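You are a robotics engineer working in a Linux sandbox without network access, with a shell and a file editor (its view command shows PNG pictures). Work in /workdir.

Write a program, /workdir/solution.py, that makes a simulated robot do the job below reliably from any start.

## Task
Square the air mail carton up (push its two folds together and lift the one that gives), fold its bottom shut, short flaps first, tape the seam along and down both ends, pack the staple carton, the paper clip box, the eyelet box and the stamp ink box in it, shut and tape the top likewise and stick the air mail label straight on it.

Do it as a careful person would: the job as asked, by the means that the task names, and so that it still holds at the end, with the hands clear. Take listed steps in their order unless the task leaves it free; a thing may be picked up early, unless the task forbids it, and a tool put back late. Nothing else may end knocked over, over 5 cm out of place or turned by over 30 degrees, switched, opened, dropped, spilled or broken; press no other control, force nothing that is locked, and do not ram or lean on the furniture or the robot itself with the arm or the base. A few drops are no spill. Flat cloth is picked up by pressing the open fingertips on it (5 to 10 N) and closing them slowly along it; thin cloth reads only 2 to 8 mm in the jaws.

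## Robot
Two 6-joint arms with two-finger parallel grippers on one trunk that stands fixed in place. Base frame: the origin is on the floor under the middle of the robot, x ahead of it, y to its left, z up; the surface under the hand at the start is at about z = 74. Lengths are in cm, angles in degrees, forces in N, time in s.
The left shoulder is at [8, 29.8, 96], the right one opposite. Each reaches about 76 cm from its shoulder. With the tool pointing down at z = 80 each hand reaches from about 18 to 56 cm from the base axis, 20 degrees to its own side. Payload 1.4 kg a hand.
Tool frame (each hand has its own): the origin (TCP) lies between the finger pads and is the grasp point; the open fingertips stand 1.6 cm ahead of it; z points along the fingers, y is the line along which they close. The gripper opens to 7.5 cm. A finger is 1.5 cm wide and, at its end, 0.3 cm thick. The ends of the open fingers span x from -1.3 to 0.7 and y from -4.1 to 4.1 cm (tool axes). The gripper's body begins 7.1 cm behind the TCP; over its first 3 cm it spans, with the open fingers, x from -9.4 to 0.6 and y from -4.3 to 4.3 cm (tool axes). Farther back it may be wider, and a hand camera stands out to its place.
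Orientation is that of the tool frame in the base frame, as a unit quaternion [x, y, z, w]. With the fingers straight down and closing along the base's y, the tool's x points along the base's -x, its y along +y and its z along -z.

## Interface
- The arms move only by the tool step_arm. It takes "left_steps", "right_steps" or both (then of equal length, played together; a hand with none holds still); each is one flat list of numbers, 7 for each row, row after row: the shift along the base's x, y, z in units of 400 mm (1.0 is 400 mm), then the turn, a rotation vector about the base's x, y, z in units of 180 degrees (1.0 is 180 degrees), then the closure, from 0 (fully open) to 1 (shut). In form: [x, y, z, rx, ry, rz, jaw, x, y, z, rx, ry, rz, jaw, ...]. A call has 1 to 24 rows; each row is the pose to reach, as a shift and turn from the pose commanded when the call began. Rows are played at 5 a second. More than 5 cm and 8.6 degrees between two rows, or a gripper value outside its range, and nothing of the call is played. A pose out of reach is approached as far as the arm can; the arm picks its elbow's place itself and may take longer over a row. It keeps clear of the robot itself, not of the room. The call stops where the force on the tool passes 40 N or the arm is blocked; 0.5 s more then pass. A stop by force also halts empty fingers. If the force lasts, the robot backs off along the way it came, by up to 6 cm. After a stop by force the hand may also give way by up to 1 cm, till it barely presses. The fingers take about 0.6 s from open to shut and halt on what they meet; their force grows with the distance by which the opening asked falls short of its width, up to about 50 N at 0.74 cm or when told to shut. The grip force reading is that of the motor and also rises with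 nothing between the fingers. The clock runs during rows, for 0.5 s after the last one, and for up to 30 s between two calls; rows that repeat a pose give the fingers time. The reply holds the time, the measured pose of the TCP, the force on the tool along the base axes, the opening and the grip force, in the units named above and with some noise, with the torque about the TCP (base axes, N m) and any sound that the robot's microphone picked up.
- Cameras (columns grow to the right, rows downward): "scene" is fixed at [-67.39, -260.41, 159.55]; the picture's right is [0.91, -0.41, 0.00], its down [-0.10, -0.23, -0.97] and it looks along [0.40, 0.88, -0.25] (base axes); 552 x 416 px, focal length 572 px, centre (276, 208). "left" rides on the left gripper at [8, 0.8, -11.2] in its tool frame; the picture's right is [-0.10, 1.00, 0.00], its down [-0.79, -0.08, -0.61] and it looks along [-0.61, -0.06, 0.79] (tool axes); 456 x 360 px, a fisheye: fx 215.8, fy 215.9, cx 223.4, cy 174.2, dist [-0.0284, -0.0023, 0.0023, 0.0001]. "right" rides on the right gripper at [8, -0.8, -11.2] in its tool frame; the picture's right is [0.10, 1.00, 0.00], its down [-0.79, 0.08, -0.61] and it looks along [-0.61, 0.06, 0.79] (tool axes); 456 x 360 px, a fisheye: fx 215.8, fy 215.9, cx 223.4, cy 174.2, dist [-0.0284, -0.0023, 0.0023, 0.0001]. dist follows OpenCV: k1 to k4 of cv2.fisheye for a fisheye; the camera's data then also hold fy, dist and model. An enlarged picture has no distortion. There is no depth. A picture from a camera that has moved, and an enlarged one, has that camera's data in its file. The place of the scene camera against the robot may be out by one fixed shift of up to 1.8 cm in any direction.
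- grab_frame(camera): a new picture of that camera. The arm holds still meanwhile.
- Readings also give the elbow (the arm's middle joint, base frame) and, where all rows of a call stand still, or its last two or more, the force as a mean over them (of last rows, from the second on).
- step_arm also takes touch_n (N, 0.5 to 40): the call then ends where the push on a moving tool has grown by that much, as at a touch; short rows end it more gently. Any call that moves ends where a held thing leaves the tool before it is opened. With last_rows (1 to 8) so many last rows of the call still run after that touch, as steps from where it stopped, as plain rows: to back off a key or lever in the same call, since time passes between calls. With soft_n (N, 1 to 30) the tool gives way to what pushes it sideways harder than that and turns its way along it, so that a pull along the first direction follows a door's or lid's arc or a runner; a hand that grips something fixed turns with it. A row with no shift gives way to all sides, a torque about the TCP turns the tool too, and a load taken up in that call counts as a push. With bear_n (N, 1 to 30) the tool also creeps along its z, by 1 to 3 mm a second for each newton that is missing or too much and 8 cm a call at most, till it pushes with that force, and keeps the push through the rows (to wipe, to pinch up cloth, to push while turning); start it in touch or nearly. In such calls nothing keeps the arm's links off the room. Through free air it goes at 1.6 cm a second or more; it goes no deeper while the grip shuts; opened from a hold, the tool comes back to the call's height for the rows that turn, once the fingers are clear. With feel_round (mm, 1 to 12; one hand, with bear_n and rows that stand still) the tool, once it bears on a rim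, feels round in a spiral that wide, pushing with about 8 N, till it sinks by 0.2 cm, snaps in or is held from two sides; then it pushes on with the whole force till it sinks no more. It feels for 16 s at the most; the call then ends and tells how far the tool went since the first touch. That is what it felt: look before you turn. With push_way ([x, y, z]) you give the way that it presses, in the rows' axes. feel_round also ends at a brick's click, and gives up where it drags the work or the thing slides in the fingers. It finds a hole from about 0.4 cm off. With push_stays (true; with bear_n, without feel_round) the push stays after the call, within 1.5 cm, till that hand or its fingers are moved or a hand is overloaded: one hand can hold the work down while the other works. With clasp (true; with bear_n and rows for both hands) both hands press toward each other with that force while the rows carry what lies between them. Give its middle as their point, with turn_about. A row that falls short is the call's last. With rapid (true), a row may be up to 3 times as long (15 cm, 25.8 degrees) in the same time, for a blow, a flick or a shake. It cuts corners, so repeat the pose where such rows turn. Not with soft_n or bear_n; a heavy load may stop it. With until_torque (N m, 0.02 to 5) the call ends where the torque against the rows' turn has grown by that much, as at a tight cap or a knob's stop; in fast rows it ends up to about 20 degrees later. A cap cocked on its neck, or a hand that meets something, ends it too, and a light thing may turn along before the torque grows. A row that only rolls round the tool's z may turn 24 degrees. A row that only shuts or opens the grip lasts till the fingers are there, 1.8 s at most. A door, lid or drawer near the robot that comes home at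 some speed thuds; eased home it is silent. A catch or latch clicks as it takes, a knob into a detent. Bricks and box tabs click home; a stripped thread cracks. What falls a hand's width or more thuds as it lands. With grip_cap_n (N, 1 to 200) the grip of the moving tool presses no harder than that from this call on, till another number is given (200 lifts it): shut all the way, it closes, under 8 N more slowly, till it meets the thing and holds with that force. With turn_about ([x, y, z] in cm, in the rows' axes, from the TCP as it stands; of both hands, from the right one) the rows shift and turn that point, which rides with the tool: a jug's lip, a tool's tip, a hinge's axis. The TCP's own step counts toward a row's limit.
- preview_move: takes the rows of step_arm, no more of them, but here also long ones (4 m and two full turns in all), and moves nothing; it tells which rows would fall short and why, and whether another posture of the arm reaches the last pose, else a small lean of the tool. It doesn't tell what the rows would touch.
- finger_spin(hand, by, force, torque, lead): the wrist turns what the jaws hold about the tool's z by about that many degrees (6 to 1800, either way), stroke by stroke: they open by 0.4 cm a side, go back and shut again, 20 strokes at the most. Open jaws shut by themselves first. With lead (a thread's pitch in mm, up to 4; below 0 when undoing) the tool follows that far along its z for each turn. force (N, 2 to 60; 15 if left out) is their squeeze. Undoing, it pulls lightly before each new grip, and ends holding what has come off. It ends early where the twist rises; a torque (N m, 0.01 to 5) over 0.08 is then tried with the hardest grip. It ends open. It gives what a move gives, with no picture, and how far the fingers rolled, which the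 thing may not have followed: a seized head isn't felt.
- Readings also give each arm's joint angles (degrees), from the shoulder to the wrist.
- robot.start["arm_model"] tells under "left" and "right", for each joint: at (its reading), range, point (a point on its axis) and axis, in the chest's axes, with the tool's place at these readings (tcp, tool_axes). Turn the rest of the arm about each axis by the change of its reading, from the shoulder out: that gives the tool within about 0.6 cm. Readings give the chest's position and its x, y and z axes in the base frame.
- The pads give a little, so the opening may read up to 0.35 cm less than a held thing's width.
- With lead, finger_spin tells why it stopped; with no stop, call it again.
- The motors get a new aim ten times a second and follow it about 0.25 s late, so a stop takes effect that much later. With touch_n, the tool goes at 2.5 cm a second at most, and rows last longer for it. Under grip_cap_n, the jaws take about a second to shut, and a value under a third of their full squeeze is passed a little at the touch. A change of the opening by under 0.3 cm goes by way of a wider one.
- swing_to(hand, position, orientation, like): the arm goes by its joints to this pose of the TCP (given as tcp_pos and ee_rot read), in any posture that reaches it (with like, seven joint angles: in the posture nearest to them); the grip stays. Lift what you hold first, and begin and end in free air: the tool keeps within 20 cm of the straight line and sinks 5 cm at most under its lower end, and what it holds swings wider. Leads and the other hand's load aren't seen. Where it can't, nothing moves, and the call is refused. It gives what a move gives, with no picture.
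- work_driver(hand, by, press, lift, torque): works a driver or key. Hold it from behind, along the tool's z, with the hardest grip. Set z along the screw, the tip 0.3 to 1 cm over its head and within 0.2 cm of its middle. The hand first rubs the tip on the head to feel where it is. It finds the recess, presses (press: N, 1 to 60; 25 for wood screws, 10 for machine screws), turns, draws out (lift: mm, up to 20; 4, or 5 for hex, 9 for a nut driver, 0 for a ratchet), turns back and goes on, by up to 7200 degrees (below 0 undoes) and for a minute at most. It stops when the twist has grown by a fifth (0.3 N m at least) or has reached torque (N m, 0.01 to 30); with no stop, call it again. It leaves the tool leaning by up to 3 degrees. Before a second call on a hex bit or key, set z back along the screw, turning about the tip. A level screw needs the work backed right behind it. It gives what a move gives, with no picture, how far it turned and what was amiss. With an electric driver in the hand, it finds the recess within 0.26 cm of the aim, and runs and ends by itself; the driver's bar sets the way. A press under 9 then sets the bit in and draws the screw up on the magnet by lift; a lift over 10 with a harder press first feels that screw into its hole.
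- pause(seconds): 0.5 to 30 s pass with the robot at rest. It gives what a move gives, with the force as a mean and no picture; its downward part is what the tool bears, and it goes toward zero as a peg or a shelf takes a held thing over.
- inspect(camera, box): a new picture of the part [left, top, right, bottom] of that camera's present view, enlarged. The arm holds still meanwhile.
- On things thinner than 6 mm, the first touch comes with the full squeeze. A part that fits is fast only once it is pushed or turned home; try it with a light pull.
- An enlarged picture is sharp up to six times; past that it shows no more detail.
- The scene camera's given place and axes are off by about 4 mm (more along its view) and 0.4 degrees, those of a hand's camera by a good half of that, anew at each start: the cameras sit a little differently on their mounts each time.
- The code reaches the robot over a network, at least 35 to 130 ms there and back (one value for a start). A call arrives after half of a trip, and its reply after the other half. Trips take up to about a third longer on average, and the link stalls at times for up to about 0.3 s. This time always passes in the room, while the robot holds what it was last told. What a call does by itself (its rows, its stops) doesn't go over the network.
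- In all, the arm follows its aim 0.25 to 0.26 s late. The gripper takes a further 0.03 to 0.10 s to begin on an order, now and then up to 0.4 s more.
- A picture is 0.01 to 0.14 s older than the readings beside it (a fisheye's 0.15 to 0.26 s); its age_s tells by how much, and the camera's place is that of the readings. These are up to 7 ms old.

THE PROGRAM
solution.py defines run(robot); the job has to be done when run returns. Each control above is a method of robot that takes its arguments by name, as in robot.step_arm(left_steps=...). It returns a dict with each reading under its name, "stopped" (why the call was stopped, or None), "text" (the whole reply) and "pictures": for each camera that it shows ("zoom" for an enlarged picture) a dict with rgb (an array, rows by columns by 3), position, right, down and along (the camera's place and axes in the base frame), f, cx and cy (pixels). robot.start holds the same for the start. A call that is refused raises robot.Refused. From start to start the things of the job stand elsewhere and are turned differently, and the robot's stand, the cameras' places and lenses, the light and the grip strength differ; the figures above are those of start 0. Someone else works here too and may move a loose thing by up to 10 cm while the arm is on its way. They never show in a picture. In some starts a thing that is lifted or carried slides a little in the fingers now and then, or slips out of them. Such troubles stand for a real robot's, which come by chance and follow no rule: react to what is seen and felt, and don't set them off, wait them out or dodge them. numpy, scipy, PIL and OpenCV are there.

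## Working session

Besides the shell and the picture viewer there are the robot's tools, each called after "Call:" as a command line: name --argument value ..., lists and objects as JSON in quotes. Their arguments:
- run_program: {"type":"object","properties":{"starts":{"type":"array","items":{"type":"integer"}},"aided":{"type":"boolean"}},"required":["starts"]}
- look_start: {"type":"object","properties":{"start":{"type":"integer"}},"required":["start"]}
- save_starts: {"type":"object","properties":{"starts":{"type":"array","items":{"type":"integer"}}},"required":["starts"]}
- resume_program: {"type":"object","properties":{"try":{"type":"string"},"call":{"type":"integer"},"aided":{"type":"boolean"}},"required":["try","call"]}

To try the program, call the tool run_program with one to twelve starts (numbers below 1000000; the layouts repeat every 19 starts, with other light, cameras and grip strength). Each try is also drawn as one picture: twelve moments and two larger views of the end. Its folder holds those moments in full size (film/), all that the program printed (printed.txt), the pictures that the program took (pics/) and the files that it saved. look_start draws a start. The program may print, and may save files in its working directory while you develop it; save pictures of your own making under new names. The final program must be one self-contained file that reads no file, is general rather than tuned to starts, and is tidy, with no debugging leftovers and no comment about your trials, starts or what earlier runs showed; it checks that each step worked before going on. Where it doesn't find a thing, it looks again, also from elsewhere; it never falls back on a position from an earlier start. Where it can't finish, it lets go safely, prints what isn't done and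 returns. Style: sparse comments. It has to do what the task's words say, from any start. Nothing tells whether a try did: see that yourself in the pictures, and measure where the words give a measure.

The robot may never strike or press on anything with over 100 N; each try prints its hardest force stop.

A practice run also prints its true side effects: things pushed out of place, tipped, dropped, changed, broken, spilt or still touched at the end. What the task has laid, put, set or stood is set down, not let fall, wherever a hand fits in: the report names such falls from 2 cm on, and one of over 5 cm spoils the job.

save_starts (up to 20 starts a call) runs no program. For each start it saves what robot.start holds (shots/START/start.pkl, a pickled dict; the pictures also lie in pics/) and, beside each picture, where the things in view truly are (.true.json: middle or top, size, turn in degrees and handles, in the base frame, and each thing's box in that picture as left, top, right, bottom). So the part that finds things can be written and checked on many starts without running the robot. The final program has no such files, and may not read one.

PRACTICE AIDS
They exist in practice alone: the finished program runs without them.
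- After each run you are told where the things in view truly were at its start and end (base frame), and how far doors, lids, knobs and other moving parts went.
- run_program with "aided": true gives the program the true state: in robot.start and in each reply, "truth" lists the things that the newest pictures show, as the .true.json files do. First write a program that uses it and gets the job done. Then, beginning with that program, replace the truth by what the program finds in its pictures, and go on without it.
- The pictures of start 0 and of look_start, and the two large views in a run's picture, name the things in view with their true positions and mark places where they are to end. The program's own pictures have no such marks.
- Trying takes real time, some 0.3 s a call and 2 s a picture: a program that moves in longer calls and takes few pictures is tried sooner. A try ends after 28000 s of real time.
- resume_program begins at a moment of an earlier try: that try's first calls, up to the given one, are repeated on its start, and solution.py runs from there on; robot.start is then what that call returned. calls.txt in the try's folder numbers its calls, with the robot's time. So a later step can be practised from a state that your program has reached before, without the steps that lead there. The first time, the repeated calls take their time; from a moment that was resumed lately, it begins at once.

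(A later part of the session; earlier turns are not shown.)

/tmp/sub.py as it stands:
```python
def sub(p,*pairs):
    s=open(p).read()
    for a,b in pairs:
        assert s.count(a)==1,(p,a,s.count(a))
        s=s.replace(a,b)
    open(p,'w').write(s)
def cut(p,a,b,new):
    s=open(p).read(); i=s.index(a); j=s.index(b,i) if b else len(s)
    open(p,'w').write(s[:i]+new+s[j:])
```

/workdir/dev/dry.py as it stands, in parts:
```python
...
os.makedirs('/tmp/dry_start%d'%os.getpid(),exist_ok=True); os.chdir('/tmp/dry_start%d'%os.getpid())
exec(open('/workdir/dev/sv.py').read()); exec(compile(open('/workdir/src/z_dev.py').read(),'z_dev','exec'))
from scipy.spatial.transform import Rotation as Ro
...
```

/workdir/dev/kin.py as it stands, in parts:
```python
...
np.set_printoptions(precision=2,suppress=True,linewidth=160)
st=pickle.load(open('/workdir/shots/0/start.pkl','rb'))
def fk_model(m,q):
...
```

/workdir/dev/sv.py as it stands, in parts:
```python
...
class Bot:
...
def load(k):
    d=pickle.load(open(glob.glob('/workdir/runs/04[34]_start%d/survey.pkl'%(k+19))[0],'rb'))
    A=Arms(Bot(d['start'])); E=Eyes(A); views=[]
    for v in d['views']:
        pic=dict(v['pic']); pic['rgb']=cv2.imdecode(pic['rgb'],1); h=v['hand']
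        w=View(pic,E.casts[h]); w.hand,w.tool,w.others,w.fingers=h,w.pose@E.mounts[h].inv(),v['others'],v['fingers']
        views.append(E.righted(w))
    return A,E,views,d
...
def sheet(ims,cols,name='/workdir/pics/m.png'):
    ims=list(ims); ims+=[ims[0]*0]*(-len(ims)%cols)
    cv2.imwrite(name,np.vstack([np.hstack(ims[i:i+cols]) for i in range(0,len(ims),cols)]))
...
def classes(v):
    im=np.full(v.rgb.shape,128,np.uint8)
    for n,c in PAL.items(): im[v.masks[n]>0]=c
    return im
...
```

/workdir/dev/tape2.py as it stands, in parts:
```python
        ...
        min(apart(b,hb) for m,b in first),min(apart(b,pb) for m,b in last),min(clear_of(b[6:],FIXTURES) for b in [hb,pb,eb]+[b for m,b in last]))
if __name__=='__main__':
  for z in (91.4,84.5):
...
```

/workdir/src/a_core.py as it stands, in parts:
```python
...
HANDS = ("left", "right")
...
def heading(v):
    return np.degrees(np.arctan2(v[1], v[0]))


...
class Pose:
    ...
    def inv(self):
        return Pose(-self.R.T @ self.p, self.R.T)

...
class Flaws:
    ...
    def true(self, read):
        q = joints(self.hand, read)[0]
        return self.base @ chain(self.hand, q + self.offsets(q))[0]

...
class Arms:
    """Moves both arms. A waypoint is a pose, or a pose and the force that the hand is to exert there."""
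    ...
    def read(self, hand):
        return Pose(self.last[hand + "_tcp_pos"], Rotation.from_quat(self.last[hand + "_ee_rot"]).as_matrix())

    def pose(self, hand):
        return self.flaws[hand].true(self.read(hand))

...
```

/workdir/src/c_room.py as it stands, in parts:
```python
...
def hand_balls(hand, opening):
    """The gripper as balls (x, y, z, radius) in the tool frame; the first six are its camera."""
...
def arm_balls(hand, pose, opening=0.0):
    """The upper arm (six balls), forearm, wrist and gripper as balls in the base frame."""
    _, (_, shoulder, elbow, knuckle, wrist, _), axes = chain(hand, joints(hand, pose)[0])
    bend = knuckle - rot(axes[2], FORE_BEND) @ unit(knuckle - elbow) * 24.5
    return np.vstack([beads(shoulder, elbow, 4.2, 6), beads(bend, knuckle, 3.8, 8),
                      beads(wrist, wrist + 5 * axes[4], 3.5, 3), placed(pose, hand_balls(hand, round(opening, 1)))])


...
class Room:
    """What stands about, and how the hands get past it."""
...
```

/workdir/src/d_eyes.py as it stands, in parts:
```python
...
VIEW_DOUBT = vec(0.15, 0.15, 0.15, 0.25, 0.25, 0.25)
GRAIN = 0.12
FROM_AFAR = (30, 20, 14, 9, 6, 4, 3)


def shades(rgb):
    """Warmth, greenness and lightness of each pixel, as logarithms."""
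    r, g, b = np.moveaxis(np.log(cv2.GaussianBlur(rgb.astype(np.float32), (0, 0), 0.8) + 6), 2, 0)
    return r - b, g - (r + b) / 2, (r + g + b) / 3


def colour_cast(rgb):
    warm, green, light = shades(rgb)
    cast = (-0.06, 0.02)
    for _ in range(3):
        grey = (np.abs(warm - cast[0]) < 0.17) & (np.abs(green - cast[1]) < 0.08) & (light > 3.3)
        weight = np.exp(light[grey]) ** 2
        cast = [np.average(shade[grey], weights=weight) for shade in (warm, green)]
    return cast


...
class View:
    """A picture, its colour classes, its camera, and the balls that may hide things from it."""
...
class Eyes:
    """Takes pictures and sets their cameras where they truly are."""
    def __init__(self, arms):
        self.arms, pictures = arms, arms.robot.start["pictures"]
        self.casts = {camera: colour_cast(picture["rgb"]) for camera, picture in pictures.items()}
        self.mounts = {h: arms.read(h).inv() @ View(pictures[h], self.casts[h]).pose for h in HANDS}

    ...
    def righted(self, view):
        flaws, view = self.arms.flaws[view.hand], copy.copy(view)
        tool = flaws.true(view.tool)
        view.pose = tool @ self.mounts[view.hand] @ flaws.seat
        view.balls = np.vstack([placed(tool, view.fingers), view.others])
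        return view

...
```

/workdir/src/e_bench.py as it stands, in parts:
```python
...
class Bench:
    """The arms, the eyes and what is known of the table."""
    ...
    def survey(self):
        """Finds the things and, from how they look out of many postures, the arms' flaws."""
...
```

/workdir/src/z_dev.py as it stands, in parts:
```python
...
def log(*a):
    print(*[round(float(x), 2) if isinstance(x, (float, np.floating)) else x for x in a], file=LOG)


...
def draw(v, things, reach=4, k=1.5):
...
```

```bash
cd /workdir && cat runs/057_start158/log.txt | head -30; cat src/a_core.py; ls runs/057_start158/pics | wc -l; head -30 runs/057_start158/calls.txt | cut -c1-150
```

```text
==== 0 find the things
[1] ~survey:7 | l (28.6 35.9 100.5) e(0.1 -0.1 0.0) F(0 -1 -0) w0.0 | r (28.2 -36.0 100.4) e(-0.2 -0.0 -0.0) F(1 -0 1) w0.0  
[4] ~survey:7 | l (39.1 33.8 105.9) e(0.1 -0.2 0.2) F(0 1 0) w0.0 | r (39.0 -33.6 105.7) e(0.0 0.4 -0.0) F(-1 0 -0) w0.0  
[7] ~survey:7 | l (31.3 19.4 102.6) e(-0.1 -0.0 0.1) F(2 0 0) w0.0 | r (31.5 -19.4 102.8) e(0.0 -0.0 0.2) F(1 0 0) w0.0  
[10] ~survey:7 | l (37.8 31.8 89.1) e(-0.0 0.1 -0.2) F(2 -0 2) w0.0 | r (37.7 -31.8 89.3) e(-0.1 -0.1 -0.0) F(-0 0 0) w0.0  
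[14] ~survey:7 | l (41.3 15.8 87.5) e(0.2 -0.2 0.1) F(0 0 0) w0.0 | r (40.8 -16.1 87.5) e(-0.3 -0.1 0.1) F(-3 -1 -0) w0.0  
[17] ~survey:7 | l (41.4 13.9 89.1) e(-0.0 0.0 -0.1) F(1 -2 -1) w0.0 | r (41.1 -13.9 89.0) e(-0.2 -0.0 -0.2) F(2 1 0) w0.0  
[21] ~survey:7 | l (35.7 17.8 85.6) e(0.1 -0.1 0.1) F(-1 -0 -0) w0.0 | r (35.6 -17.7 85.5) e(0.1 0.1 0.1) F(-1 0 -1) w0.0  
[24] ~survey:7 | l (35.2 14.1 97.2) e(0.1 0.1 -0.2) F(1 -0 0) w0.0 | r (35.4 -14.2 97.6) e(0.2 -0.2 0.2) F(2 0 -1) w0.0  
[27] ~survey:7 | l (27.7 21.3 103.4) e(-0.0 -0.0 -0.3) F(0 0 -1) w0.0 | r (27.6 -21.3 103.7) e(-0.1 0.0 0.0) F(0 -0 -1) w0.0  
[30] ~survey:7 | l (39.1 34.0 105.5) e(0.1 0.0 -0.2) F(-1 -0 -1) w0.0 | r (38.7 -34.0 105.4) e(-0.2 0.0 -0.3) F(-0 0 -0) w0.0  
[33] ~survey:7 | l (28.4 36.1 100.3) e(-0.1 0.1 -0.2) F(1 -0 0) w0.0 | r (28.6 -36.1 100.5) e(0.1 -0.1 0.1) F(1 1 1) w0.0  
[36] ~survey:7 | l (29.5 31.7 99.4) e(-0.1 -0.0 -0.1) F(-0 -0 1) w0.0 | r (29.4 -31.7 99.5) e(-0.2 0.0 0.0) F(1 -1 1) w0.0  
[39] ~survey:7 | l (37.6 32.0 89.2) e(-0.1 0.2 -0.1) F(-0 -0 1) w0.0 | r (37.7 -31.9 89.2) e(-0.1 -0.1 -0.1) F(-0 0 -0) w0.0  
[43] ~survey:7 | l (41.1 16.0 87.4) e(0.0 0.1 0.0) F(-1 0 0) w0.0 | r (41.2 -15.8 87.4) e(0.1 0.2 0.0) F(-2 -1 -0) w0.0  
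[46] ~survey:7 | l (41.3 13.9 88.9) e(-0.1 0.1 -0.2) F(1 -1 -0) w0.0 | r (41.4 -13.8 89.0) e(0.0 0.0 -0.1) F(0 -0 -0) w0.0  
[50] ~survey:7 | l (35.4 17.9 85.4) e(-0.1 0.1 -0.1) F(-2 0 1) w0.0 | r (35.5 -17.6 85.6) e(-0.0 0.2 0.1) F(-2 -0 -1) w0.0  
[53] ~survey:7 | l (35.1 14.1 97.3) e(-0.0 0.1 -0.1) F(1 0 0) w0.0 | r (35.1 -13.9 97.5) e(0.0 0.1 0.1) F(1 1 -0) w0.0  
[56] ~survey:7 | l (28.4 36.0 100.4) e(-0.1 -0.0 -0.0) F(-2 -2 -2) w0.0 | r (28.3 -36.0 100.4) e(-0.2 -0.0 -0.1) F(-1 1 -1) w0.0  
[59] ~survey:7 | l (39.0 33.9 105.7) e(0.1 -0.1 -0.0) F(-0 0 0) w0.0 | r (38.8 -34.0 105.8) e(-0.1 0.0 0.1) F(-1 0 -1) w0.0  
[64] ~survey:7 | l (31.4 19.5 102.5) e(-0.1 0.1 -0.1) F(0 -1 -0) w0.0 | r (31.5 -19.2 102.7) e(-0.0 0.1 0.1) F(1 -0 2) w0.0  
[67] ~survey:7 | l (37.7 31.7 89.4) e(-0.1 -0.1 0.1) F(1 0 0) w0.0 | r (37.8 -31.7 89.3) e(0.0 0.1 -0.0) F(-0 -0 0) w0.0  
[71] ~survey:7 | l (41.1 16.0 87.4) e(0.1 -0.0 0.0) F(-2 1 -0) w0.0 | r (41.0 -16.2 87.4) e(-0.0 -0.2 0.0) F(-0 -1 0) w0.0  
[74] ~survey:7 | l (41.2 13.8 89.0) e(-0.1 -0.0 -0.1) F(1 -1 -0) w0.0 | r (41.2 -14.0 88.9) e(-0.2 -0.1 -0.2) F(1 -0 -2) w0.0  
[78] ~survey:7 | l (35.5 17.9 85.6) e(-0.0 0.1 0.1) F(-1 1 -0) w0.0 | r (35.7 -17.8 85.6) e(0.1 0.0 0.1) F(-1 0 1) w0.0  
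[81] ~survey:7 | l (35.3 14.2 97.4) e(0.2 0.2 -0.0) F(2 1 1) w0.0 | r (35.2 -14.0 97.4) e(0.1 0.0 0.0) F(1 1 1) w0.0  
FAILED Failed('not all things were found')
"""Erect, tape, pack, shut and label an air mail carton with two arms."""
import contextlib
import copy
import functools
import itertools

import cv2
import numpy as np
from scipy.linalg import block_diag
from scipy.spatial.distance import cdist
from scipy.spatial.transform import Rotation

X, Y, Z = np.eye(3)
HANDS = ("left", "right")
SIDE = {"left": 1.0, "right": -1.0}
OTHER = {"left": "right", "right": "left"}
TABLE = 74.0


class Failed(Exception):
    """A step that did not work and cannot be mended."""


def vec(*a):
    return np.array(a, float)


def unit(v):
    v = np.asarray(v, float)
    return v / np.linalg.norm(v)


def rot(axis, degrees):
    return cv2.Rodrigues(unit(axis) * np.radians(degrees))[0]


def turn(rotation_vector):
    return cv2.Rodrigues(np.radians(rotation_vector))[0]


def rotvec(R):
    return Rotation.from_matrix(R).as_rotvec(degrees=True)


def wrap(angle, period=360.0):
    return (angle + period / 2) % period - period / 2


def heading(v):
    return np.degrees(np.arctan2(v[1], v[0]))


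def flat(degrees):
    return vec(np.cos(np.radians(degrees)), np.sin(np.radians(degrees)), 0)


def frame(z, x):
    """Axes with z as given and x as near as possible to the given one."""
    z = unit(z)
    x = unit(x - z * np.dot(x, z))
    return np.column_stack([x, np.cross(z, x), z])


def down(yaw=0.0, lean=0.0):
    """Fingers down with the camera behind them; a lean lifts the tips toward the yaw."""
    return rot(Z, yaw) @ rot(Y, -lean) @ frame(-Z, -X)


class Pose:
    """A rigid placement: position p and axes R."""

    def __init__(self, p=(0, 0, 0), R=np.eye(3)):
        self.p, self.R = np.array(p, float), np.array(R, float)

    def __matmul__(self, other):
        if isinstance(other, Pose):
            return Pose(self.p + self.R @ other.p, self.R @ other.R)
        return self.p + np.asarray(other, float) @ self.R.T

    def inv(self):
        return Pose(-self.R.T @ self.p, self.R.T)

    def shifted(self, d):
        return Pose(self.p + d, self.R)

    def turned(self, axis, degrees, about=None):
        Q = rot(axis, degrees)
        about = self.p if about is None else np.asarray(about, float)
        return Pose(about + Q @ (self.p - about), Q @ self.R)

    def toward(self, other, t):
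        return Pose(self.p + t * (other.p - self.p), turn(t * rotvec(other.R @ self.R.T)) @ self.R)

    def gap(self, other):
        return np.linalg.norm(other.p - self.p), np.linalg.norm(rotvec(other.R @ self.R.T))

    def near(self, other, distance, angle):
        return max(np.divide(self.gap(other), (distance, angle))) < 1


# ---------------------------------------------------------------- arm model

UPPER, FORE, FORE_BEND = 26.4, np.hypot(24.5, 6.0), np.degrees(np.arctan2(6.0, 24.5))
STIFFNESS = vec(80, 80, 80, 10, 10, 10)
FRICTION = vec(0.27, 0.52, 0.52, 0.4, 0.43, 0.37)
TIP = vec(-0.2, 0, 1.6)
OPEN = 7.5
LIMITS = np.array([[-148, 148], [-88, 118], [22, 175], [-88, 88], [2, 178], [-118, 118]], float)


def joints(hand, pose):
    """The six joint angles for a tool pose, and the arm's spare length."""
    x, _, z = pose.R.T
    wrist = pose.p - 16.63 * z - 4.4 * x - vec(6, 30 * SIDE[hand], 96)
    q1 = heading(wrist)
    out, side = flat(q1), flat(q1 + 90)
    pitch = np.degrees(np.arctan2(-z[2], z @ out))
    swing = np.degrees(np.arcsin(np.clip(z @ side, -1, 1)))
    r = wrist @ out - 2 - 7.4 * np.cos(np.radians(pitch))
    h = wrist[2] + 7.4 * np.sin(np.radians(pitch))
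    d = np.hypot(r, h)
    bend = np.degrees(np.arccos(np.clip((d * d - UPPER ** 2 - FORE ** 2) / (2 * UPPER * FORE), -1, 1)))
    q2 = np.degrees(np.arctan2(r, h) - np.arctan2(FORE * np.sin(np.radians(bend)),
                                                  UPPER + FORE * np.cos(np.radians(bend))))
    q3 = bend + FORE_BEND
    q4 = wrap(pitch - (q2 + q3 - 90))
    rest = rot(Z, q1) @ rot(Y, pitch) @ rot(Z, swing) @ frame(X, -Z)
    roll = heading(rest.T @ x)
    return vec(q1, q2, q3, q4, 90 + swing, roll), UPPER + FORE - d


def chain(hand, q):
    """The tool pose at these joint angles, with each joint's place and axis."""
    base, plane = vec(6, 30 * SIDE[hand], 96), rot(Z, q[0])
    shoulder = base + 2 * plane[:, 0]
    elbow = shoulder + UPPER * (plane @ rot(Y, q[1]))[:, 2]
    knuckle = elbow + FORE * (plane @ rot(Y, q[1] + q[2] - FORE_BEND))[:, 2]
    link = plane @ rot(Y, q[1] + q[2] + q[3] - 90)
    wrist = knuckle + 7.4 * link[:, 0]
    R = link @ rot(Z, q[4] - 90) @ frame(X, -Z) @ rot(Z, q[5])
    places = np.array([base, shoulder, elbow, knuckle, wrist, wrist])
    axes = np.array([Z, plane[:, 1], plane[:, 1], plane[:, 1], link[:, 2], R[:, 2]])
    return Pose(wrist + 16.63 * R[:, 2] + 4.4 * R[:, 0], R), places, axes


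def tip(point, R):
    """The tool pose that has the fingertips at the point."""
    return Pose(point - R @ TIP, R)


def margin(hand, pose):
    """How many degrees the pose keeps from the nearest joint stop or from full stretch."""
    q, spare = joints(hand, pose)
    room = np.minimum(q - LIMITS[:, 0], LIMITS[:, 1] - q)
    room[4] -= 8
    return min(room.min(), 8 * spare)


def twist(place, axis, about):
    """The shift and turn of a point for one degree round an axis through a place."""
    return np.r_[np.radians(np.cross(axis, about - place)), axis]


class Flaws:
    """How far an arm truly is from its readings: joint offsets, its base's shift and tilt, its camera's seat."""

    SPREAD = vec(0.6, 1.0, 0.8, 2.4, 0.9, 2.4, 0.45, 0.5, 0.4, 0.3, 0.5, 0.2, 0.2, 0.25, 0.3, 0.3, 0.3)

    def __init__(self, hand, values=np.zeros(17)):
        self.hand, self.values = hand, values
        self.foot = vec(6, 30 * SIDE[hand], 96)
        usual, places, axes = chain(hand, joints(hand, Pose((38, 22 * SIDE[hand], 84), down()))[0])
        turns = [(p, a) for p, a in zip(places, axes)] + [(self.foot, X), (self.foot, Y)]
        self.made_up = np.array([twist(p, a, usual.p)[:3] for p, a in turns])
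        tilt = vec(*values[9:11] + (-0.25 * SIDE[hand], -0.9), 0)
        shift = values[6:9] + (0, 0.4 * SIDE[hand], 0.15) - np.r_[values[:6], tilt[:2]] @ self.made_up
        self.base = Pose(self.foot + shift, turn(tilt)) @ Pose(-self.foot)
        self.seat = Pose(values[11:14], turn(values[14:]))

    def offsets(self, q):
        pose, places, axes = chain(self.hand, q)
        weight = np.einsum("ij,ij->i", axes, np.cross(pose @ (-3.5, 0, -11) - places, -0.1 * Z))
        return self.values[:6] + weight * (0, 0, 0, 0.45, 1.0, 1.0) + (0, 0.7, 0, 0, 0, 0)

    def true(self, read):
        q = joints(self.hand, read)[0]
        return self.base @ chain(self.hand, q + self.offsets(q))[0]

    def levers(self, tool, camera):
        """How each of the values shifts and turns the camera."""
        _, places, axes = chain(self.hand, joints(self.hand, tool)[0])
        turns = [(p, a) for p, a in zip(places, axes)] + [(self.foot, X), (self.foot, Y)]
        turns = np.array([twist(p, a, camera.p) for p, a in turns]) - np.pad(self.made_up, ((0, 0), (0, 3)))
        return np.vstack([turns[:6], np.eye(3, 6), turns[6:], np.kron(np.eye(2), camera.R.T)]).T

    def command(self, pose, forces, trail):
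        """The command under which the soft arm stands at the pose and exerts these (force, tool point) pairs.

        The trail is dragged behind the joints, to tell which way friction acts. At a joint's stop the first
        pair's point keeps its place and the orientation gives way."""
        pose, point = self.base.inv() @ pose, forces[0][1]
        q = joints(self.hand, pose)[0]
        reached, places, axes = chain(self.hand, q)
        torques = sum(np.einsum("ij,ij->i", axes, np.cross((pose @ at - places) / 100, force)) for force, at in forces)
        q = q - self.offsets(q) + np.degrees(torques / STIFFNESS)
        trail[:] = np.clip(trail, q - 0.5, q + 0.5)
        q = q + 2 * FRICTION * (q - trail)
        goal = chain(self.hand, q)[0] @ point + pose @ point - reached @ point
        for _ in range(10):
            q = np.clip(q, *LIMITS.T)
            reached, places, axes = chain(self.hand, q)
            miss = goal - reached @ point
            if np.linalg.norm(miss) < 0.02:
                break
            levers = np.cross(axes, reached @ point - places) * ((q > LIMITS[:, 0]) & (q < LIMITS[:, 1]))[:, None]
            q = q + np.degrees(levers @ np.linalg.solve(levers.T @ levers + 9 * np.eye(3), miss))
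        return reached


def bridge(before, row, stride):
    """The row of commands, led up to by as many rows as strides of this length need."""
    parts = max(int(max(np.divide(before[h].gap(row[h]), (stride, 8.5)))) + 1 for h in row)
    return [{h: before[h].toward(row[h], (k + 1) / parts) for h in row} for k in range(parts)]


class Arms:
    """Moves both arms. A waypoint is a pose, or a pose and the force that the hand is to exert there."""

    def __init__(self, robot):
        self.robot = robot
        self.last = robot.start
        self.flaws = {h: Flaws(h) for h in HANDS}
        self.want = {h: self.pose(h) for h in HANDS}
        self.told = {h: self.read(h) for h in HANDS}
        self.trail = {h: joints(h, self.read(h))[0] for h in HANDS}
        self.push = {h: np.zeros(3) for h in HANDS}
        self.point = {h: TIP for h in HANDS}
        self.load = {h: (np.zeros(3), TIP) for h in HANDS}
        self.opening = {h: OPEN for h in HANDS}
        self.lost = set()

    def read(self, hand):
        return Pose(self.last[hand + "_tcp_pos"], Rotation.from_quat(self.last[hand + "_ee_rot"]).as_matrix())

    def pose(self, hand):
        return self.flaws[hand].true(self.read(hand))

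    def tip(self, hand):
        return self.pose(hand) @ TIP

    def force(self, hand):
        return np.array(self.last.get(hand + "_mean force", self.last[hand + "_force"]))

    def width(self, hand):
        return self.last[hand + "_gripper_width"]

    def wait(self, seconds=0.5):
        self.last = self.robot.pause(seconds=seconds)

    def move(self, left=None, right=None, speed=20.0, spin=40.0, opening=None, hold=0, **options):
        """Go through one waypoint or a list of them a hand; returns why that was cut short, or None."""
        paths = {h: p if isinstance(p, list) else [p] for h, p in zip(HANDS, (left, right)) if p is not None}
        legs = max(len(p) for p in paths.values())
        for h, p in paths.items():
            p = [w if isinstance(w, tuple) else (w, np.zeros(3)) for w in p]
            paths[h] = [(self.want[h], self.push[h])] + p + p[-1:] * (legs - len(p))
            asked = opening.get(h) if isinstance(opening, dict) else opening
            self.opening[h] = self.opening[h] if asked is None else asked

        def lasts(a, b):
            far, angle = a[0].gap(b[0])
            return max(far / speed, angle / spin, np.linalg.norm(b[1] - a[1]) / (3 * speed), 1e-6)

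        ends = np.cumsum([0] + [max(lasts(p[i], p[i + 1]) for p in paths.values()) for i in range(legs)])
        marks = [0.0]
        for end in ends[1:]:
            if end - marks[-1] > 0.12 or end == ends[-1]:
                marks += list(np.linspace(marks[-1], end, max(int(np.ceil((end - marks[-1]) * 5 - 1e-6)), 1) + 1)[1:])
        rows = []
        for t in marks[1:] + marks[-1:] * hold:
            i = int(np.clip(np.searchsorted(ends, t - 1e-9) - 1, 0, legs - 1))
            share = min((t - ends[i]) / (ends[i + 1] - ends[i]), 1.0)
            row = {}
            for h, p in paths.items():
                push = p[i][1] + share * (p[i + 1][1] - p[i][1])
                row[h] = self.flaws[h].command(p[i][0].toward(p[i + 1][0], share),
                                               [(push, self.point[h]), self.load[h]], self.trail[h])
            rows += bridge(rows[-1] if rows else self.told, row, 4.9)
        for h, p in paths.items():
            self.want[h], self.push[h] = p[-1]
        return self._play(rows, options)

    def _play(self, rows, options):
        while rows:
            size = -(-len(rows) // -(-len(rows) // 24))
            part, rows = {h: [row[h] for row in rows[:size]] for h in rows[0]}, rows[size:]
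            steps = {h + "_steps": [float(v) for pose in poses for v in
                                    (*(pose.p - self.told[h].p) / 40, *rotvec(pose.R @ self.told[h].R.T) / 180,
                                     1 - self.opening[h] / OPEN)] for h, poses in part.items()}
            self.last = self.robot.step_arm(**steps, **options)
            self.told.update({h: poses[-1] for h, poses in part.items()})
            short = any(key.startswith(h + " hand out of reach") for h in part for key in self.last)
            why = self.last["stopped"] or ("out of reach" if short else None)
            if why:
                # An arm that merely sags under its load may be taken for blocked at a call's end.
                sagged = "blocked" in why and any(f"row {size} ({h}" in why and self.load[h][0].any() for h in part)
                self._take_stock(part, go_on=sagged and rows)
                if not (sagged and rows):
                    return None if sagged else why
                rows[:1] = bridge(self.told, rows[0], 1.5)
        return None

    def _take_stock(self, moved, go_on):
        """A stop sets both arms' aims to where they are, so a hand that was holding something down presses anew."""
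        hands = HANDS if self.last["stopped"] else moved
        pressing = {h: self.told[h] for h in hands if h not in moved and self.push[h].any()}
        self.wait(0.7)
        self.lost.update(hands)
        for h in hands:
            self.told[h] = self.flaws[h].command(self.pose(h), [self.load[h]], self.trail[h])
            if h in moved and not go_on:
                self.want[h], self.push[h] = self.pose(h), np.zeros(3)
        if pressing:
            self._play(bridge(self.told, pressing, 1.5), {})

    def astray(self, hand):
        return hand in self.lost or np.linalg.norm(self.tip(hand) - self.want[hand] @ TIP) > 1.6

    def regain(self, hand):
        """After a stop the robot's aim is only roughly known; the tool's miss in free air tells the rest."""
        self.wait(0.7)
        pose, want, told = self.pose(hand), self.want[hand], self.told[hand]
        self.told[hand] = Pose(told.p + pose.p - want.p, pose.R @ want.R.T @ told.R)
        self.lost.discard(hand)
        self.go(hand, want, speed=8, hold=1)

    def go(self, hand, path, **options):
        return self.move(**{hand: path}, **options)

    def shift(self, hand, by, **options):
        return self.go(hand, self.want[hand].shifted(by), **options)

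    def grip(self, hand, opening, **options):
        self.go(hand, (self.want[hand], self.push[hand]), opening=opening, **options)
        return self.width(hand)
108
1 2.9 s step_arm
2 3.1 s grab_frame
3 3.2 s grab_frame
4 5.0 s step_arm
5 5.1 s grab_frame
6 5.3 s grab_frame
7 8.4 s step_arm
8 8.5 s grab_frame
9 8.7 s grab_frame
10 11.2 s step_arm
11 11.4 s grab_frame
12 11.6 s grab_frame
13 15.7 s step_arm
14 19.3 s step_arm
15 19.4 s grab_frame
16 19.6 s grab_frame
17 22.7 s step_arm
18 22.8 s grab_frame
19 23.0 s grab_frame
20 26.8 s step_arm
21 30.5 s step_arm
22 30.6 s grab_frame
23 30.8 s grab_frame
24 34.9 s step_arm
25 35.1 s grab_frame
26 35.3 s grab_frame
27 44.8 s step_arm
28 44.9 s grab_frame
29 45.1 s grab_frame
30 47.4 s step_arm
```

```bash
cd /workdir && cat > dev/rs.py <<'EOF'
# replay the survey offline from a run's own pictures:  python dev/rs.py RUN...
import json
exec(open('/workdir/dev/sv.py').read())
def pic(f):
    d=json.load(open(f[:-4]+'.json')); d['rgb']=cv2.imread(f)[:,:,::-1].copy(); return d
_S=pickle.load(open('/workdir/shots/0/start.pkl','rb'))
_A=Arms(Bot(_S)); MOUNTS=Eyes(_A).mounts
def replay(run):
    fs=sorted(glob.glob('/workdir/runs/%s/pics/[0-9]*.png'%run))
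    start=dict(_S,pictures={c:pic('/workdir/runs/%s/pics/000_%s.png'%(run,c)) for c in ('left','right','scene')})
    A=Arms(Bot(start)); E=Eyes(A); E.mounts=MOUNTS
    fs=[f for f in fs if not f.split('/')[-1].startswith('000') and f.endswith(('left.png','right.png'))]
    pairs=[]; i=0
    while i+1<len(fs) and len(pairs)<25:
        if fs[i].endswith('left.png') and fs[i+1].endswith('right.png'):
            while i+2<len(fs) and fs[i+2].endswith('right.png'): fs.pop(i+1)
            pairs.append(fs[i:i+2]); i+=2
        else: i+=1
    def make(pair):
        vs=[]
        for f,h in zip(pair,HANDS):
            v=View(pic(f),E.casts[h]); v.hand,v.tool=h,v.pose@E.mounts[h].inv(); vs.append(v)
        for v,o in zip(vs,vs[::-1]):
            v.others=arm_balls(o.hand,A.flaws[o.hand].true(o.tool),0.0)+(0,0,0,1); v.fingers=hand_balls(v.hand,0.0)[6:]+(0,0,0,.6)
        return [E.righted(v) for v in vs]
    b=Bench.__new__(Bench); b.arms,b.eyes,b.room=A,E,Room(A); b.things=b.room.things
    it=iter(pairs); b.V=[]
    def look(place):
        vs=make(next(it)); b.V+=vs; return vs
    b.look_from=look; b.FS=[]
    _f=Eyes.calibrate
    def cal(s,*a):
        f=_f(s,*a); b.FS.append(f)
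        if len(b.FS)==2 and b.once: raise StopIteration
        return f
    Eyes.calibrate=cal; b.once=True
    try: b.survey()
    except (Failed,StopIteration) as e: pass
    finally: Eyes.calibrate=_f
    return b
if __name__=='__main__':
    for run in sys.argv[1:]:
        b=replay(run); f=b.FS[-1]
        print(run,f.sure,np.array(f.shares),np.array(f.counts),np.array(b.eyes.casts['left']),np.array(b.eyes.casts['right']),flush=True)
EOF
time python dev/rs.py 057_start158 057_start157; ls -d runs/05[1-7]* | tr '\n' ' '
```

```text
057_start158 False [0.93 0.24 0.39 0.37 0.68 0.44 0.56 0.64] [1204  249   68  438  148   38   82   54] [-0.01  0.03] [-0.16  0.  ]
057_start157 True [0.92 0.53 0.87 0.56 0.71 0.69 0.73 0.83] [1216  479  230  504  101   51   82  191] [-0.09  0.  ] [-0.11 -0.  ]
runs/051_start58 runs/051_start60 runs/051_start61 runs/051_start62 runs/051_start63 runs/051_start66 runs/051_start69 runs/051_start72 runs/051_start73 runs/051_start75 runs/051_start76 runs/051_start78 runs/052_start114 runs/052_start115 runs/052_start116 runs/052_start117 runs/052_start118 runs/052_start119 runs/052_start120 runs/052_start121 runs/052_start122 runs/052_start123 runs/052_start124 runs/052_start125 runs/053_start115 runs/053_start117 runs/053_start119 runs/053_start120 runs/054_start120 runs/055_start126 runs/055_start127 runs/055_start128 runs/055_start129 runs/055_start130 runs/055_start131 runs/055_start132 runs/055_start133 runs/055_start134 runs/055_start137 runs/055_start138 runs/055_start139 runs/056_start139 runs/057_start135 runs/057_start136 runs/057_start140 runs/057_start141 runs/057_start142 runs/057_start143 runs/057_start144 runs/057_start153 runs/057_start156 runs/057_start157 runs/057_start158 runs/057_start163 
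real	0m14.243s
user	0m17.204s
sys	0m0.232s
```

```bash
cd /workdir && cat > /tmp/v.py <<'EOF'
__name__='x'
exec(open('/workdir/dev/rs.py').read())
b=replay(sys.argv[1]); f=b.FS[-1]
V=[b.eyes.righted(v) for v in b.V]
ks=[int(a) for a in sys.argv[2:]]
sheet([draw(V[k],f.things,4,1) for k in ks]+[classes(V[k]) for k in ks],len(ks))
for t in f.things: print(t.pose.p, heading(t.pose.R[:,0]))
EOF
python /tmp/v.py 057_start158 0 1 3 5
```

```text
[32.01  3.58 81.38] 85.7823234905176
[ 49.05 -31.81  76.9 ] 14.665851538190955
[ 57.04 -39.81  81.5 ] -6.663301798074702
[53.35  2.23 74.  ] 16.78054502029418
[33.71 25.33 74.  ] 38.593132483698525
[45.63 52.32 74.  ] -15.111026650167238
[60.22 36.36 74.  ] 60.01217253588663
[28.48 34.88 74.  ] 100.87876585101215
```

View /workdir/pics/m.png

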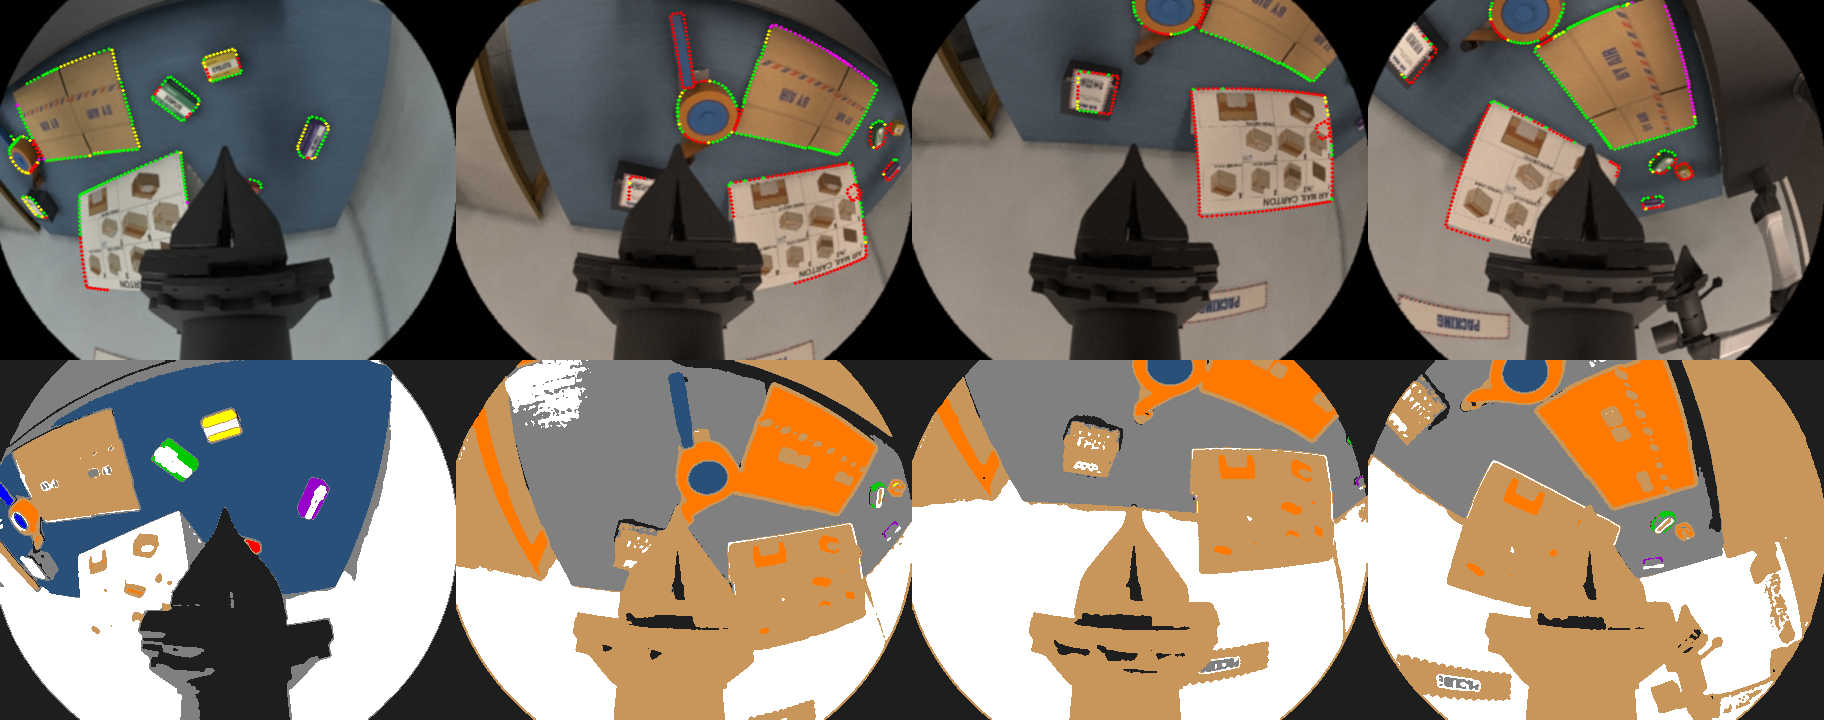

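```bash
cd /workdir && cat > /tmp/c.py <<'EOF'
__name__='x'
exec(open('/workdir/dev/rs.py').read())
import re
seen={}
for d in sorted(glob.glob('/workdir/runs/*_start*')):
    s=int(re.findall(r'start(\d+)',d)[0])
    if s not in seen and glob.glob(d+'/pics/000_left.png'): seen[s]=d+'/pics/'
for s in range(19):
    if s not in seen and glob.glob('/workdir/shots/%d/pics/000_left.png'%s): seen[s]='/workdir/shots/%d/pics/'%s
print(len(seen))
pickle.dump(seen,open('/tmp/seen.pkl','wb'))
rows=[]
for s,d in sorted(seen.items()):
    for c in HANDS:
        rgb=cv2.imread(d+'000_%s.png'%c)[:,:,::-1]
        w,g,l=shades(rgb); cast=colour_cast(rgb)
        # gripper
        m=np.zeros(w.shape,bool); m[300:355,190:260]=True
        gr=rgb[m].mean(0)
        # table: the mode of the upper middle
        m=np.zeros(w.shape,bool); m[20:200,60:400]=True; m&=(l>3.3)
        H,xe,ye=np.histogram2d(w[m],g[m],bins=(np.arange(-1,0.2,.01),np.arange(-.2,.2,.01))); H=cv2.GaussianBlur(H,(0,0),2)
        i,j=np.unravel_index(H.argmax(),H.shape)
        rows.append((s,c=='right',*cast,xe[i]+.005,ye[j]+.005,np.log(gr[0]/gr[2]),np.log(gr[1]/np.sqrt(gr[0]*gr[2])),gr.mean()))
R=np.array(rows); np.save('/tmp/R.npy',R)
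print('cast',np.percentile(R[:,2],[0,2,10,50,90,98,100]),np.percentile(R[:,3],[0,2,10,50,90,98,100]))
print('table-cast',np.percentile(R[:,4]-R[:,2],[0,2,10,50,90,98,100]),np.percentile(R[:,5]-R[:,3],[0,2,10,50,90,98,100]))
print('grip-cast',np.percentile(R[:,6]-R[:,2],[0,2,10,50,90,98,100]),np.percentile(R[:,7]-R[:,3],[0,2,10,50,90,98,100]))
print('grip-table',np.percentile(R[:,6]-R[:,4],[0,2,10,50,90,98,100]))
o=np.argsort(-np.abs(R[:,6]-R[:,2]-np.median(R[:,6]-R[:,2])))
print(R[o[:14]])
EOF
python /tmp/c.py
```

```text
105
cast [-0.25 -0.18 -0.14 -0.05  0.03  0.06  0.09] [-0.02 -0.01 -0.    0.02  0.03  0.04  0.05]
table-cast [-0.37 -0.36 -0.35 -0.33 -0.02 -0.01  0.  ] [-0.   -0.    0.    0.01  0.01  0.01  0.01]
grip-cast [-0.04 -0.02 -0.    0.03  0.05  0.06  0.42] [-0.02 -0.02 -0.01 -0.01 -0.    0.    0.  ]
grip-table [0.01 0.03 0.05 0.36 0.38 0.39 0.41]
[[158.     1.    -0.16   0.    -0.15   0.01   0.26  -0.01  35.46]
 [ 80.     0.    -0.11   0.03  -0.45   0.05  -0.15   0.04  23.73]
 [ 15.     1.    -0.14   0.02  -0.49   0.03  -0.16   0.02  35.61]
 [ 20.     1.    -0.19   0.    -0.54   0.02  -0.22  -0.01  39.87]
 [ 39.     0.    -0.13   0.03  -0.49   0.04  -0.15   0.03  29.53]
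 [ 26.     0.    -0.11   0.03  -0.48   0.04  -0.13   0.02  56.41]
 [ 38.     1.    -0.25   0.03  -0.59   0.04  -0.26   0.02  46.76]
 [ 63.     1.    -0.11  -0.01  -0.46   0.01  -0.13  -0.02  33.72]
 [156.     0.    -0.15   0.02  -0.49   0.03  -0.16   0.01  41.12]
 [  0.     1.    -0.05   0.01  -0.4    0.02  -0.07   0.01  25.82]
 [ 40.     1.     0.06   0.    -0.27   0.01   0.13  -0.01  34.86]
 [131.     0.    -0.15   0.02  -0.51   0.04  -0.16   0.02  47.91]
 [125.     1.    -0.16   0.04  -0.5    0.05  -0.16   0.03  48.6 ]
 [  7.     1.    -0.12   0.02  -0.47   0.03  -0.13   0.01  40.28]]
```

```bash
cd /workdir && python - <<'EOF'
exec(open('/tmp/sub.py').read())
sub('src/d_eyes.py',
('''def colour_cast(rgb):
    warm, green, light = shades(rgb)
    cast = (-0.06, 0.02)
''','''def colour_cast(rgb):
    """The warmth and greenness that a hand camera gives to grey: that of its own wrist, and of all that looks like it."""
    warm, green, light = shades(rgb)
    cast = [np.median(shade[OWN_WRIST]) for shade in (warm, green)]
'''),
('GRAIN = 0.12\n','GRAIN = 0.12\nOWN_WRIST = np.s_[300:355, 195:255]\n'),
('{camera: colour_cast(picture["rgb"]) for camera, picture in pictures.items()}','{h: colour_cast(pictures[h]["rgb"]) for h in HANDS}'))
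EOF
grep -n "casts" src/*.py dev/fake.py dev/dry.py | head; cp /tmp/R.npy /tmp/R0.npy; python /tmp/c.py | head -8; python -c "
import numpy as np
a,b=np.load('/tmp/R0.npy'),np.load('/tmp/R.npy'); d=np.abs(a[:,2]-b[:,2]); o=np.argsort(-d)[:6]; print(np.c_[a[o,:4],b[o,2:4]].round(3))"; python dev/rs.py 057_start158
```

```text
src/d_eyes.py:251:        self.casts = {h: colour_cast(pictures[h]["rgb"]) for h in HANDS}
src/d_eyes.py:252:        self.mounts = {h: arms.read(h).inv() @ View(pictures[h], self.casts[h]).pose for h in HANDS}
src/d_eyes.py:256:            view = View(self.arms.robot.grab_frame(camera=hand)["pictures"][hand], self.casts[hand])
src/z_dev.py:120:    pickle.dump(pack(dict(views=[dict(lens=dict(v.lens, rgb=cv2.imencode(".jpg", v.rgb, (1, 97))[1]), pose=v.pose, balls=v.balls, hand=v.hand, cast=BENCH[0].eyes.casts[v.hand]) for v in views],
src/z_dev.py:160:        pickle.dump(pack(dict(lens=dict(v.lens, rgb=cv2.imencode(".jpg", v.rgb, (1, 97))[1]), pose=v.pose, balls=v.balls, hand=hand, cast=self.casts[hand], truth=A.robot.fresh,
105
cast [-0.25 -0.18 -0.14 -0.05  0.03  0.07  0.18] [-0.02 -0.01 -0.    0.02  0.03  0.04  0.05]
table-cast [-0.37 -0.36 -0.35 -0.33 -0.02 -0.01 -0.01] [-0.   -0.    0.    0.01  0.01  0.01  0.01]
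grip-cast [-0.04 -0.02 -0.    0.03  0.05  0.06  0.07] [-0.02 -0.02 -0.01 -0.01 -0.    0.    0.  ]
grip-table [0.01 0.03 0.05 0.36 0.38 0.39 0.41]
[[ 80.     0.    -0.11   0.03  -0.45   0.05  -0.15   0.04  23.73]
 [ 15.     1.    -0.14   0.02  -0.49   0.03  -0.16   0.02  35.61]
 [ 20.     1.    -0.19   0.    -0.54   0.02  -0.22  -0.01  39.87]
[[ 1.58e+02  1.00e+00 -1.58e-01  5.00e-03  1.83e-01 -1.00e-03]
 [ 3.80e+01  1.00e+00 -2.46e-01  3.00e-02 -2.46e-01  3.00e-02]
 [ 4.20e+01  0.00e+00  9.10e-02  7.00e-03  9.20e-02  7.00e-03]
 [ 6.00e+01  0.00e+00  4.10e-02  2.00e-02  4.10e-02  2.00e-02]
 [ 4.00e+01  1.00e+00  5.90e-02  3.00e-03  5.90e-02  3.00e-03]
 [ 1.29e+02  0.00e+00  5.10e-02  3.60e-02  5.10e-02  3.60e-02]]
057_start158 True [0.95 0.67 0.89 0.59 0.72 0.58 0.55 0.78] [1341  359  151  714  155   51   80   62] [-0.01  0.03] [ 0.18 -0.  ]
```

```bash
cd /workdir; R=$(ls -d runs/04[68]_* runs/05[0-257]_* | sed 's#runs/##'); A=$(echo "$R" | awk 'NR%2==0'); B=$(echo "$R" | awk 'NR%2==1'); (OMP_NUM_THREADS=1 timeout 560 python dev/rs.py $A > /tmp/a.txt 2>&1 &) ; OMP_NUM_THREADS=1 timeout 560 python dev/rs.py $B > /tmp/b.txt 2>&1; sleep 5; cat /tmp/a.txt /tmp/b.txt | wc -l; grep -v True /tmp/a.txt /tmp/b.txt | head; python - <<'EOF'
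import re,numpy as np
np.set_printoptions(precision=2,suppress=True,linewidth=200)
S=[];C=[]
for l in open('/tmp/a.txt').read().splitlines()+open('/tmp/b.txt').read().splitlines():
    g=re.findall(r'\[([^\]]*)\]',l)
    if len(g)==4 and len(g[0].split())==8: S.append(list(map(float,g[0].split()))); C.append(list(map(float,g[1].split())))
print(np.percentile(S,[0,3,10,50],axis=0)); print(np.percentile(C,[0,3,10,50],axis=0))
EOF
```

```text
28
/tmp/b.txt:Traceback (most recent call last):
/tmp/b.txt:  File "/workdir/dev/rs.py", line 43, in <module>
/tmp/b.txt:    b=replay(run); f=b.FS[-1]
/tmp/b.txt:  File "/workdir/dev/rs.py", line 10, in replay
/tmp/b.txt:    start=dict(_S,pictures={c:pic('/workdir/runs/%s/pics/000_%s.png'%(run,c)) for c in ('left','right','scene')})
/tmp/b.txt:                              ~~~^^^^^^^^^^^^^^^^^^^^^^^^^^^^^^^^^^^^^^^^^^^^
/tmp/b.txt:  File "/workdir/dev/rs.py", line 5, in pic
/tmp/b.txt:    d=json.load(open(f[:-4]+'.json')); d['rgb']=cv2.imread(f)[:,:,::-1].copy(); return d
/tmp/b.txt:                ~~~~^^^^^^^^^^^^^^^^
/tmp/b.txt:FileNotFoundError: [Errno 2] No such file or directory: '/workdir/runs/050_start60/pics/000_left.json'
[[0.86 0.46 0.62 0.5  0.58 0.55 0.56 0.71]
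 [0.87 0.48 0.69 0.51 0.58 0.55 0.59 0.72]
 [0.9  0.51 0.77 0.53 0.6  0.55 0.68 0.73]
 [0.93 0.67 0.86 0.56 0.71 0.62 0.77 0.8 ]]
[[ 753.    210.     84.    364.     34.     49.     38.     67.  ]
 [ 929.46  212.55   87.57  364.51   41.14   50.53   41.06   70.57]
 [1159.9   270.3    98.7   365.7    48.     53.4    48.9    76.8 ]
 [1224.5   413.5   137.    458.5   105.5    92.5    91.5   128.5 ]]
```

```bash
cd /workdir && pkill -f dev/rs.py; R=$(for d in runs/04[68]_* runs/05[0-257]_*; do [ -f $d/pics/000_left.json ] && echo ${d#runs/}; done); A=$(echo "$R" | awk 'NR%2==0'); B=$(echo "$R" | awk 'NR%2==1'); (OMP_NUM_THREADS=1 timeout 560 python dev/rs.py $A > /tmp/a.txt 2>&1 &) ; OMP_NUM_THREADS=1 timeout 560 python dev/rs.py $B > /tmp/b.txt 2>&1; sleep 15; cat /tmp/a.txt /tmp/b.txt | wc -l; grep -v True /tmp/a.txt /tmp/b.txt | head; python - <<'EOF'
import re,numpy as np
np.set_printoptions(precision=2,suppress=True,linewidth=200)
S=[];C=[]
for l in open('/tmp/a.txt').read().splitlines()+open('/tmp/b.txt').read().splitlines():
    g=re.findall(r'\[([^\]]*)\]',l)
    if len(g)==4 and len(g[0].split())==8: S.append(list(map(float,g[0].split()))); C.append(list(map(float,g[1].split())))
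print(np.percentile(S,[0,3,10,50],axis=0)); print(np.percentile(C,[0,3,10,50],axis=0))
EOF
```

```text
66
[[0.86 0.44 0.62 0.48 0.56 0.54 0.55 0.65]
 [0.87 0.49 0.7  0.51 0.58 0.55 0.56 0.71]
 [0.9  0.52 0.74 0.53 0.61 0.57 0.63 0.73]
 [0.93 0.67 0.83 0.56 0.72 0.64 0.77 0.79]]
[[ 741.    210.     84.    347.     32.     46.     36.     60.  ]
 [ 755.85  214.9    88.    359.5    34.95   49.     40.85   63.9 ]
 [1106.    295.     97.    370.5    48.     51.     43.5    70.5 ]
 [1237.5   381.    137.    467.5   107.5    90.5    89.    125.  ]]
```

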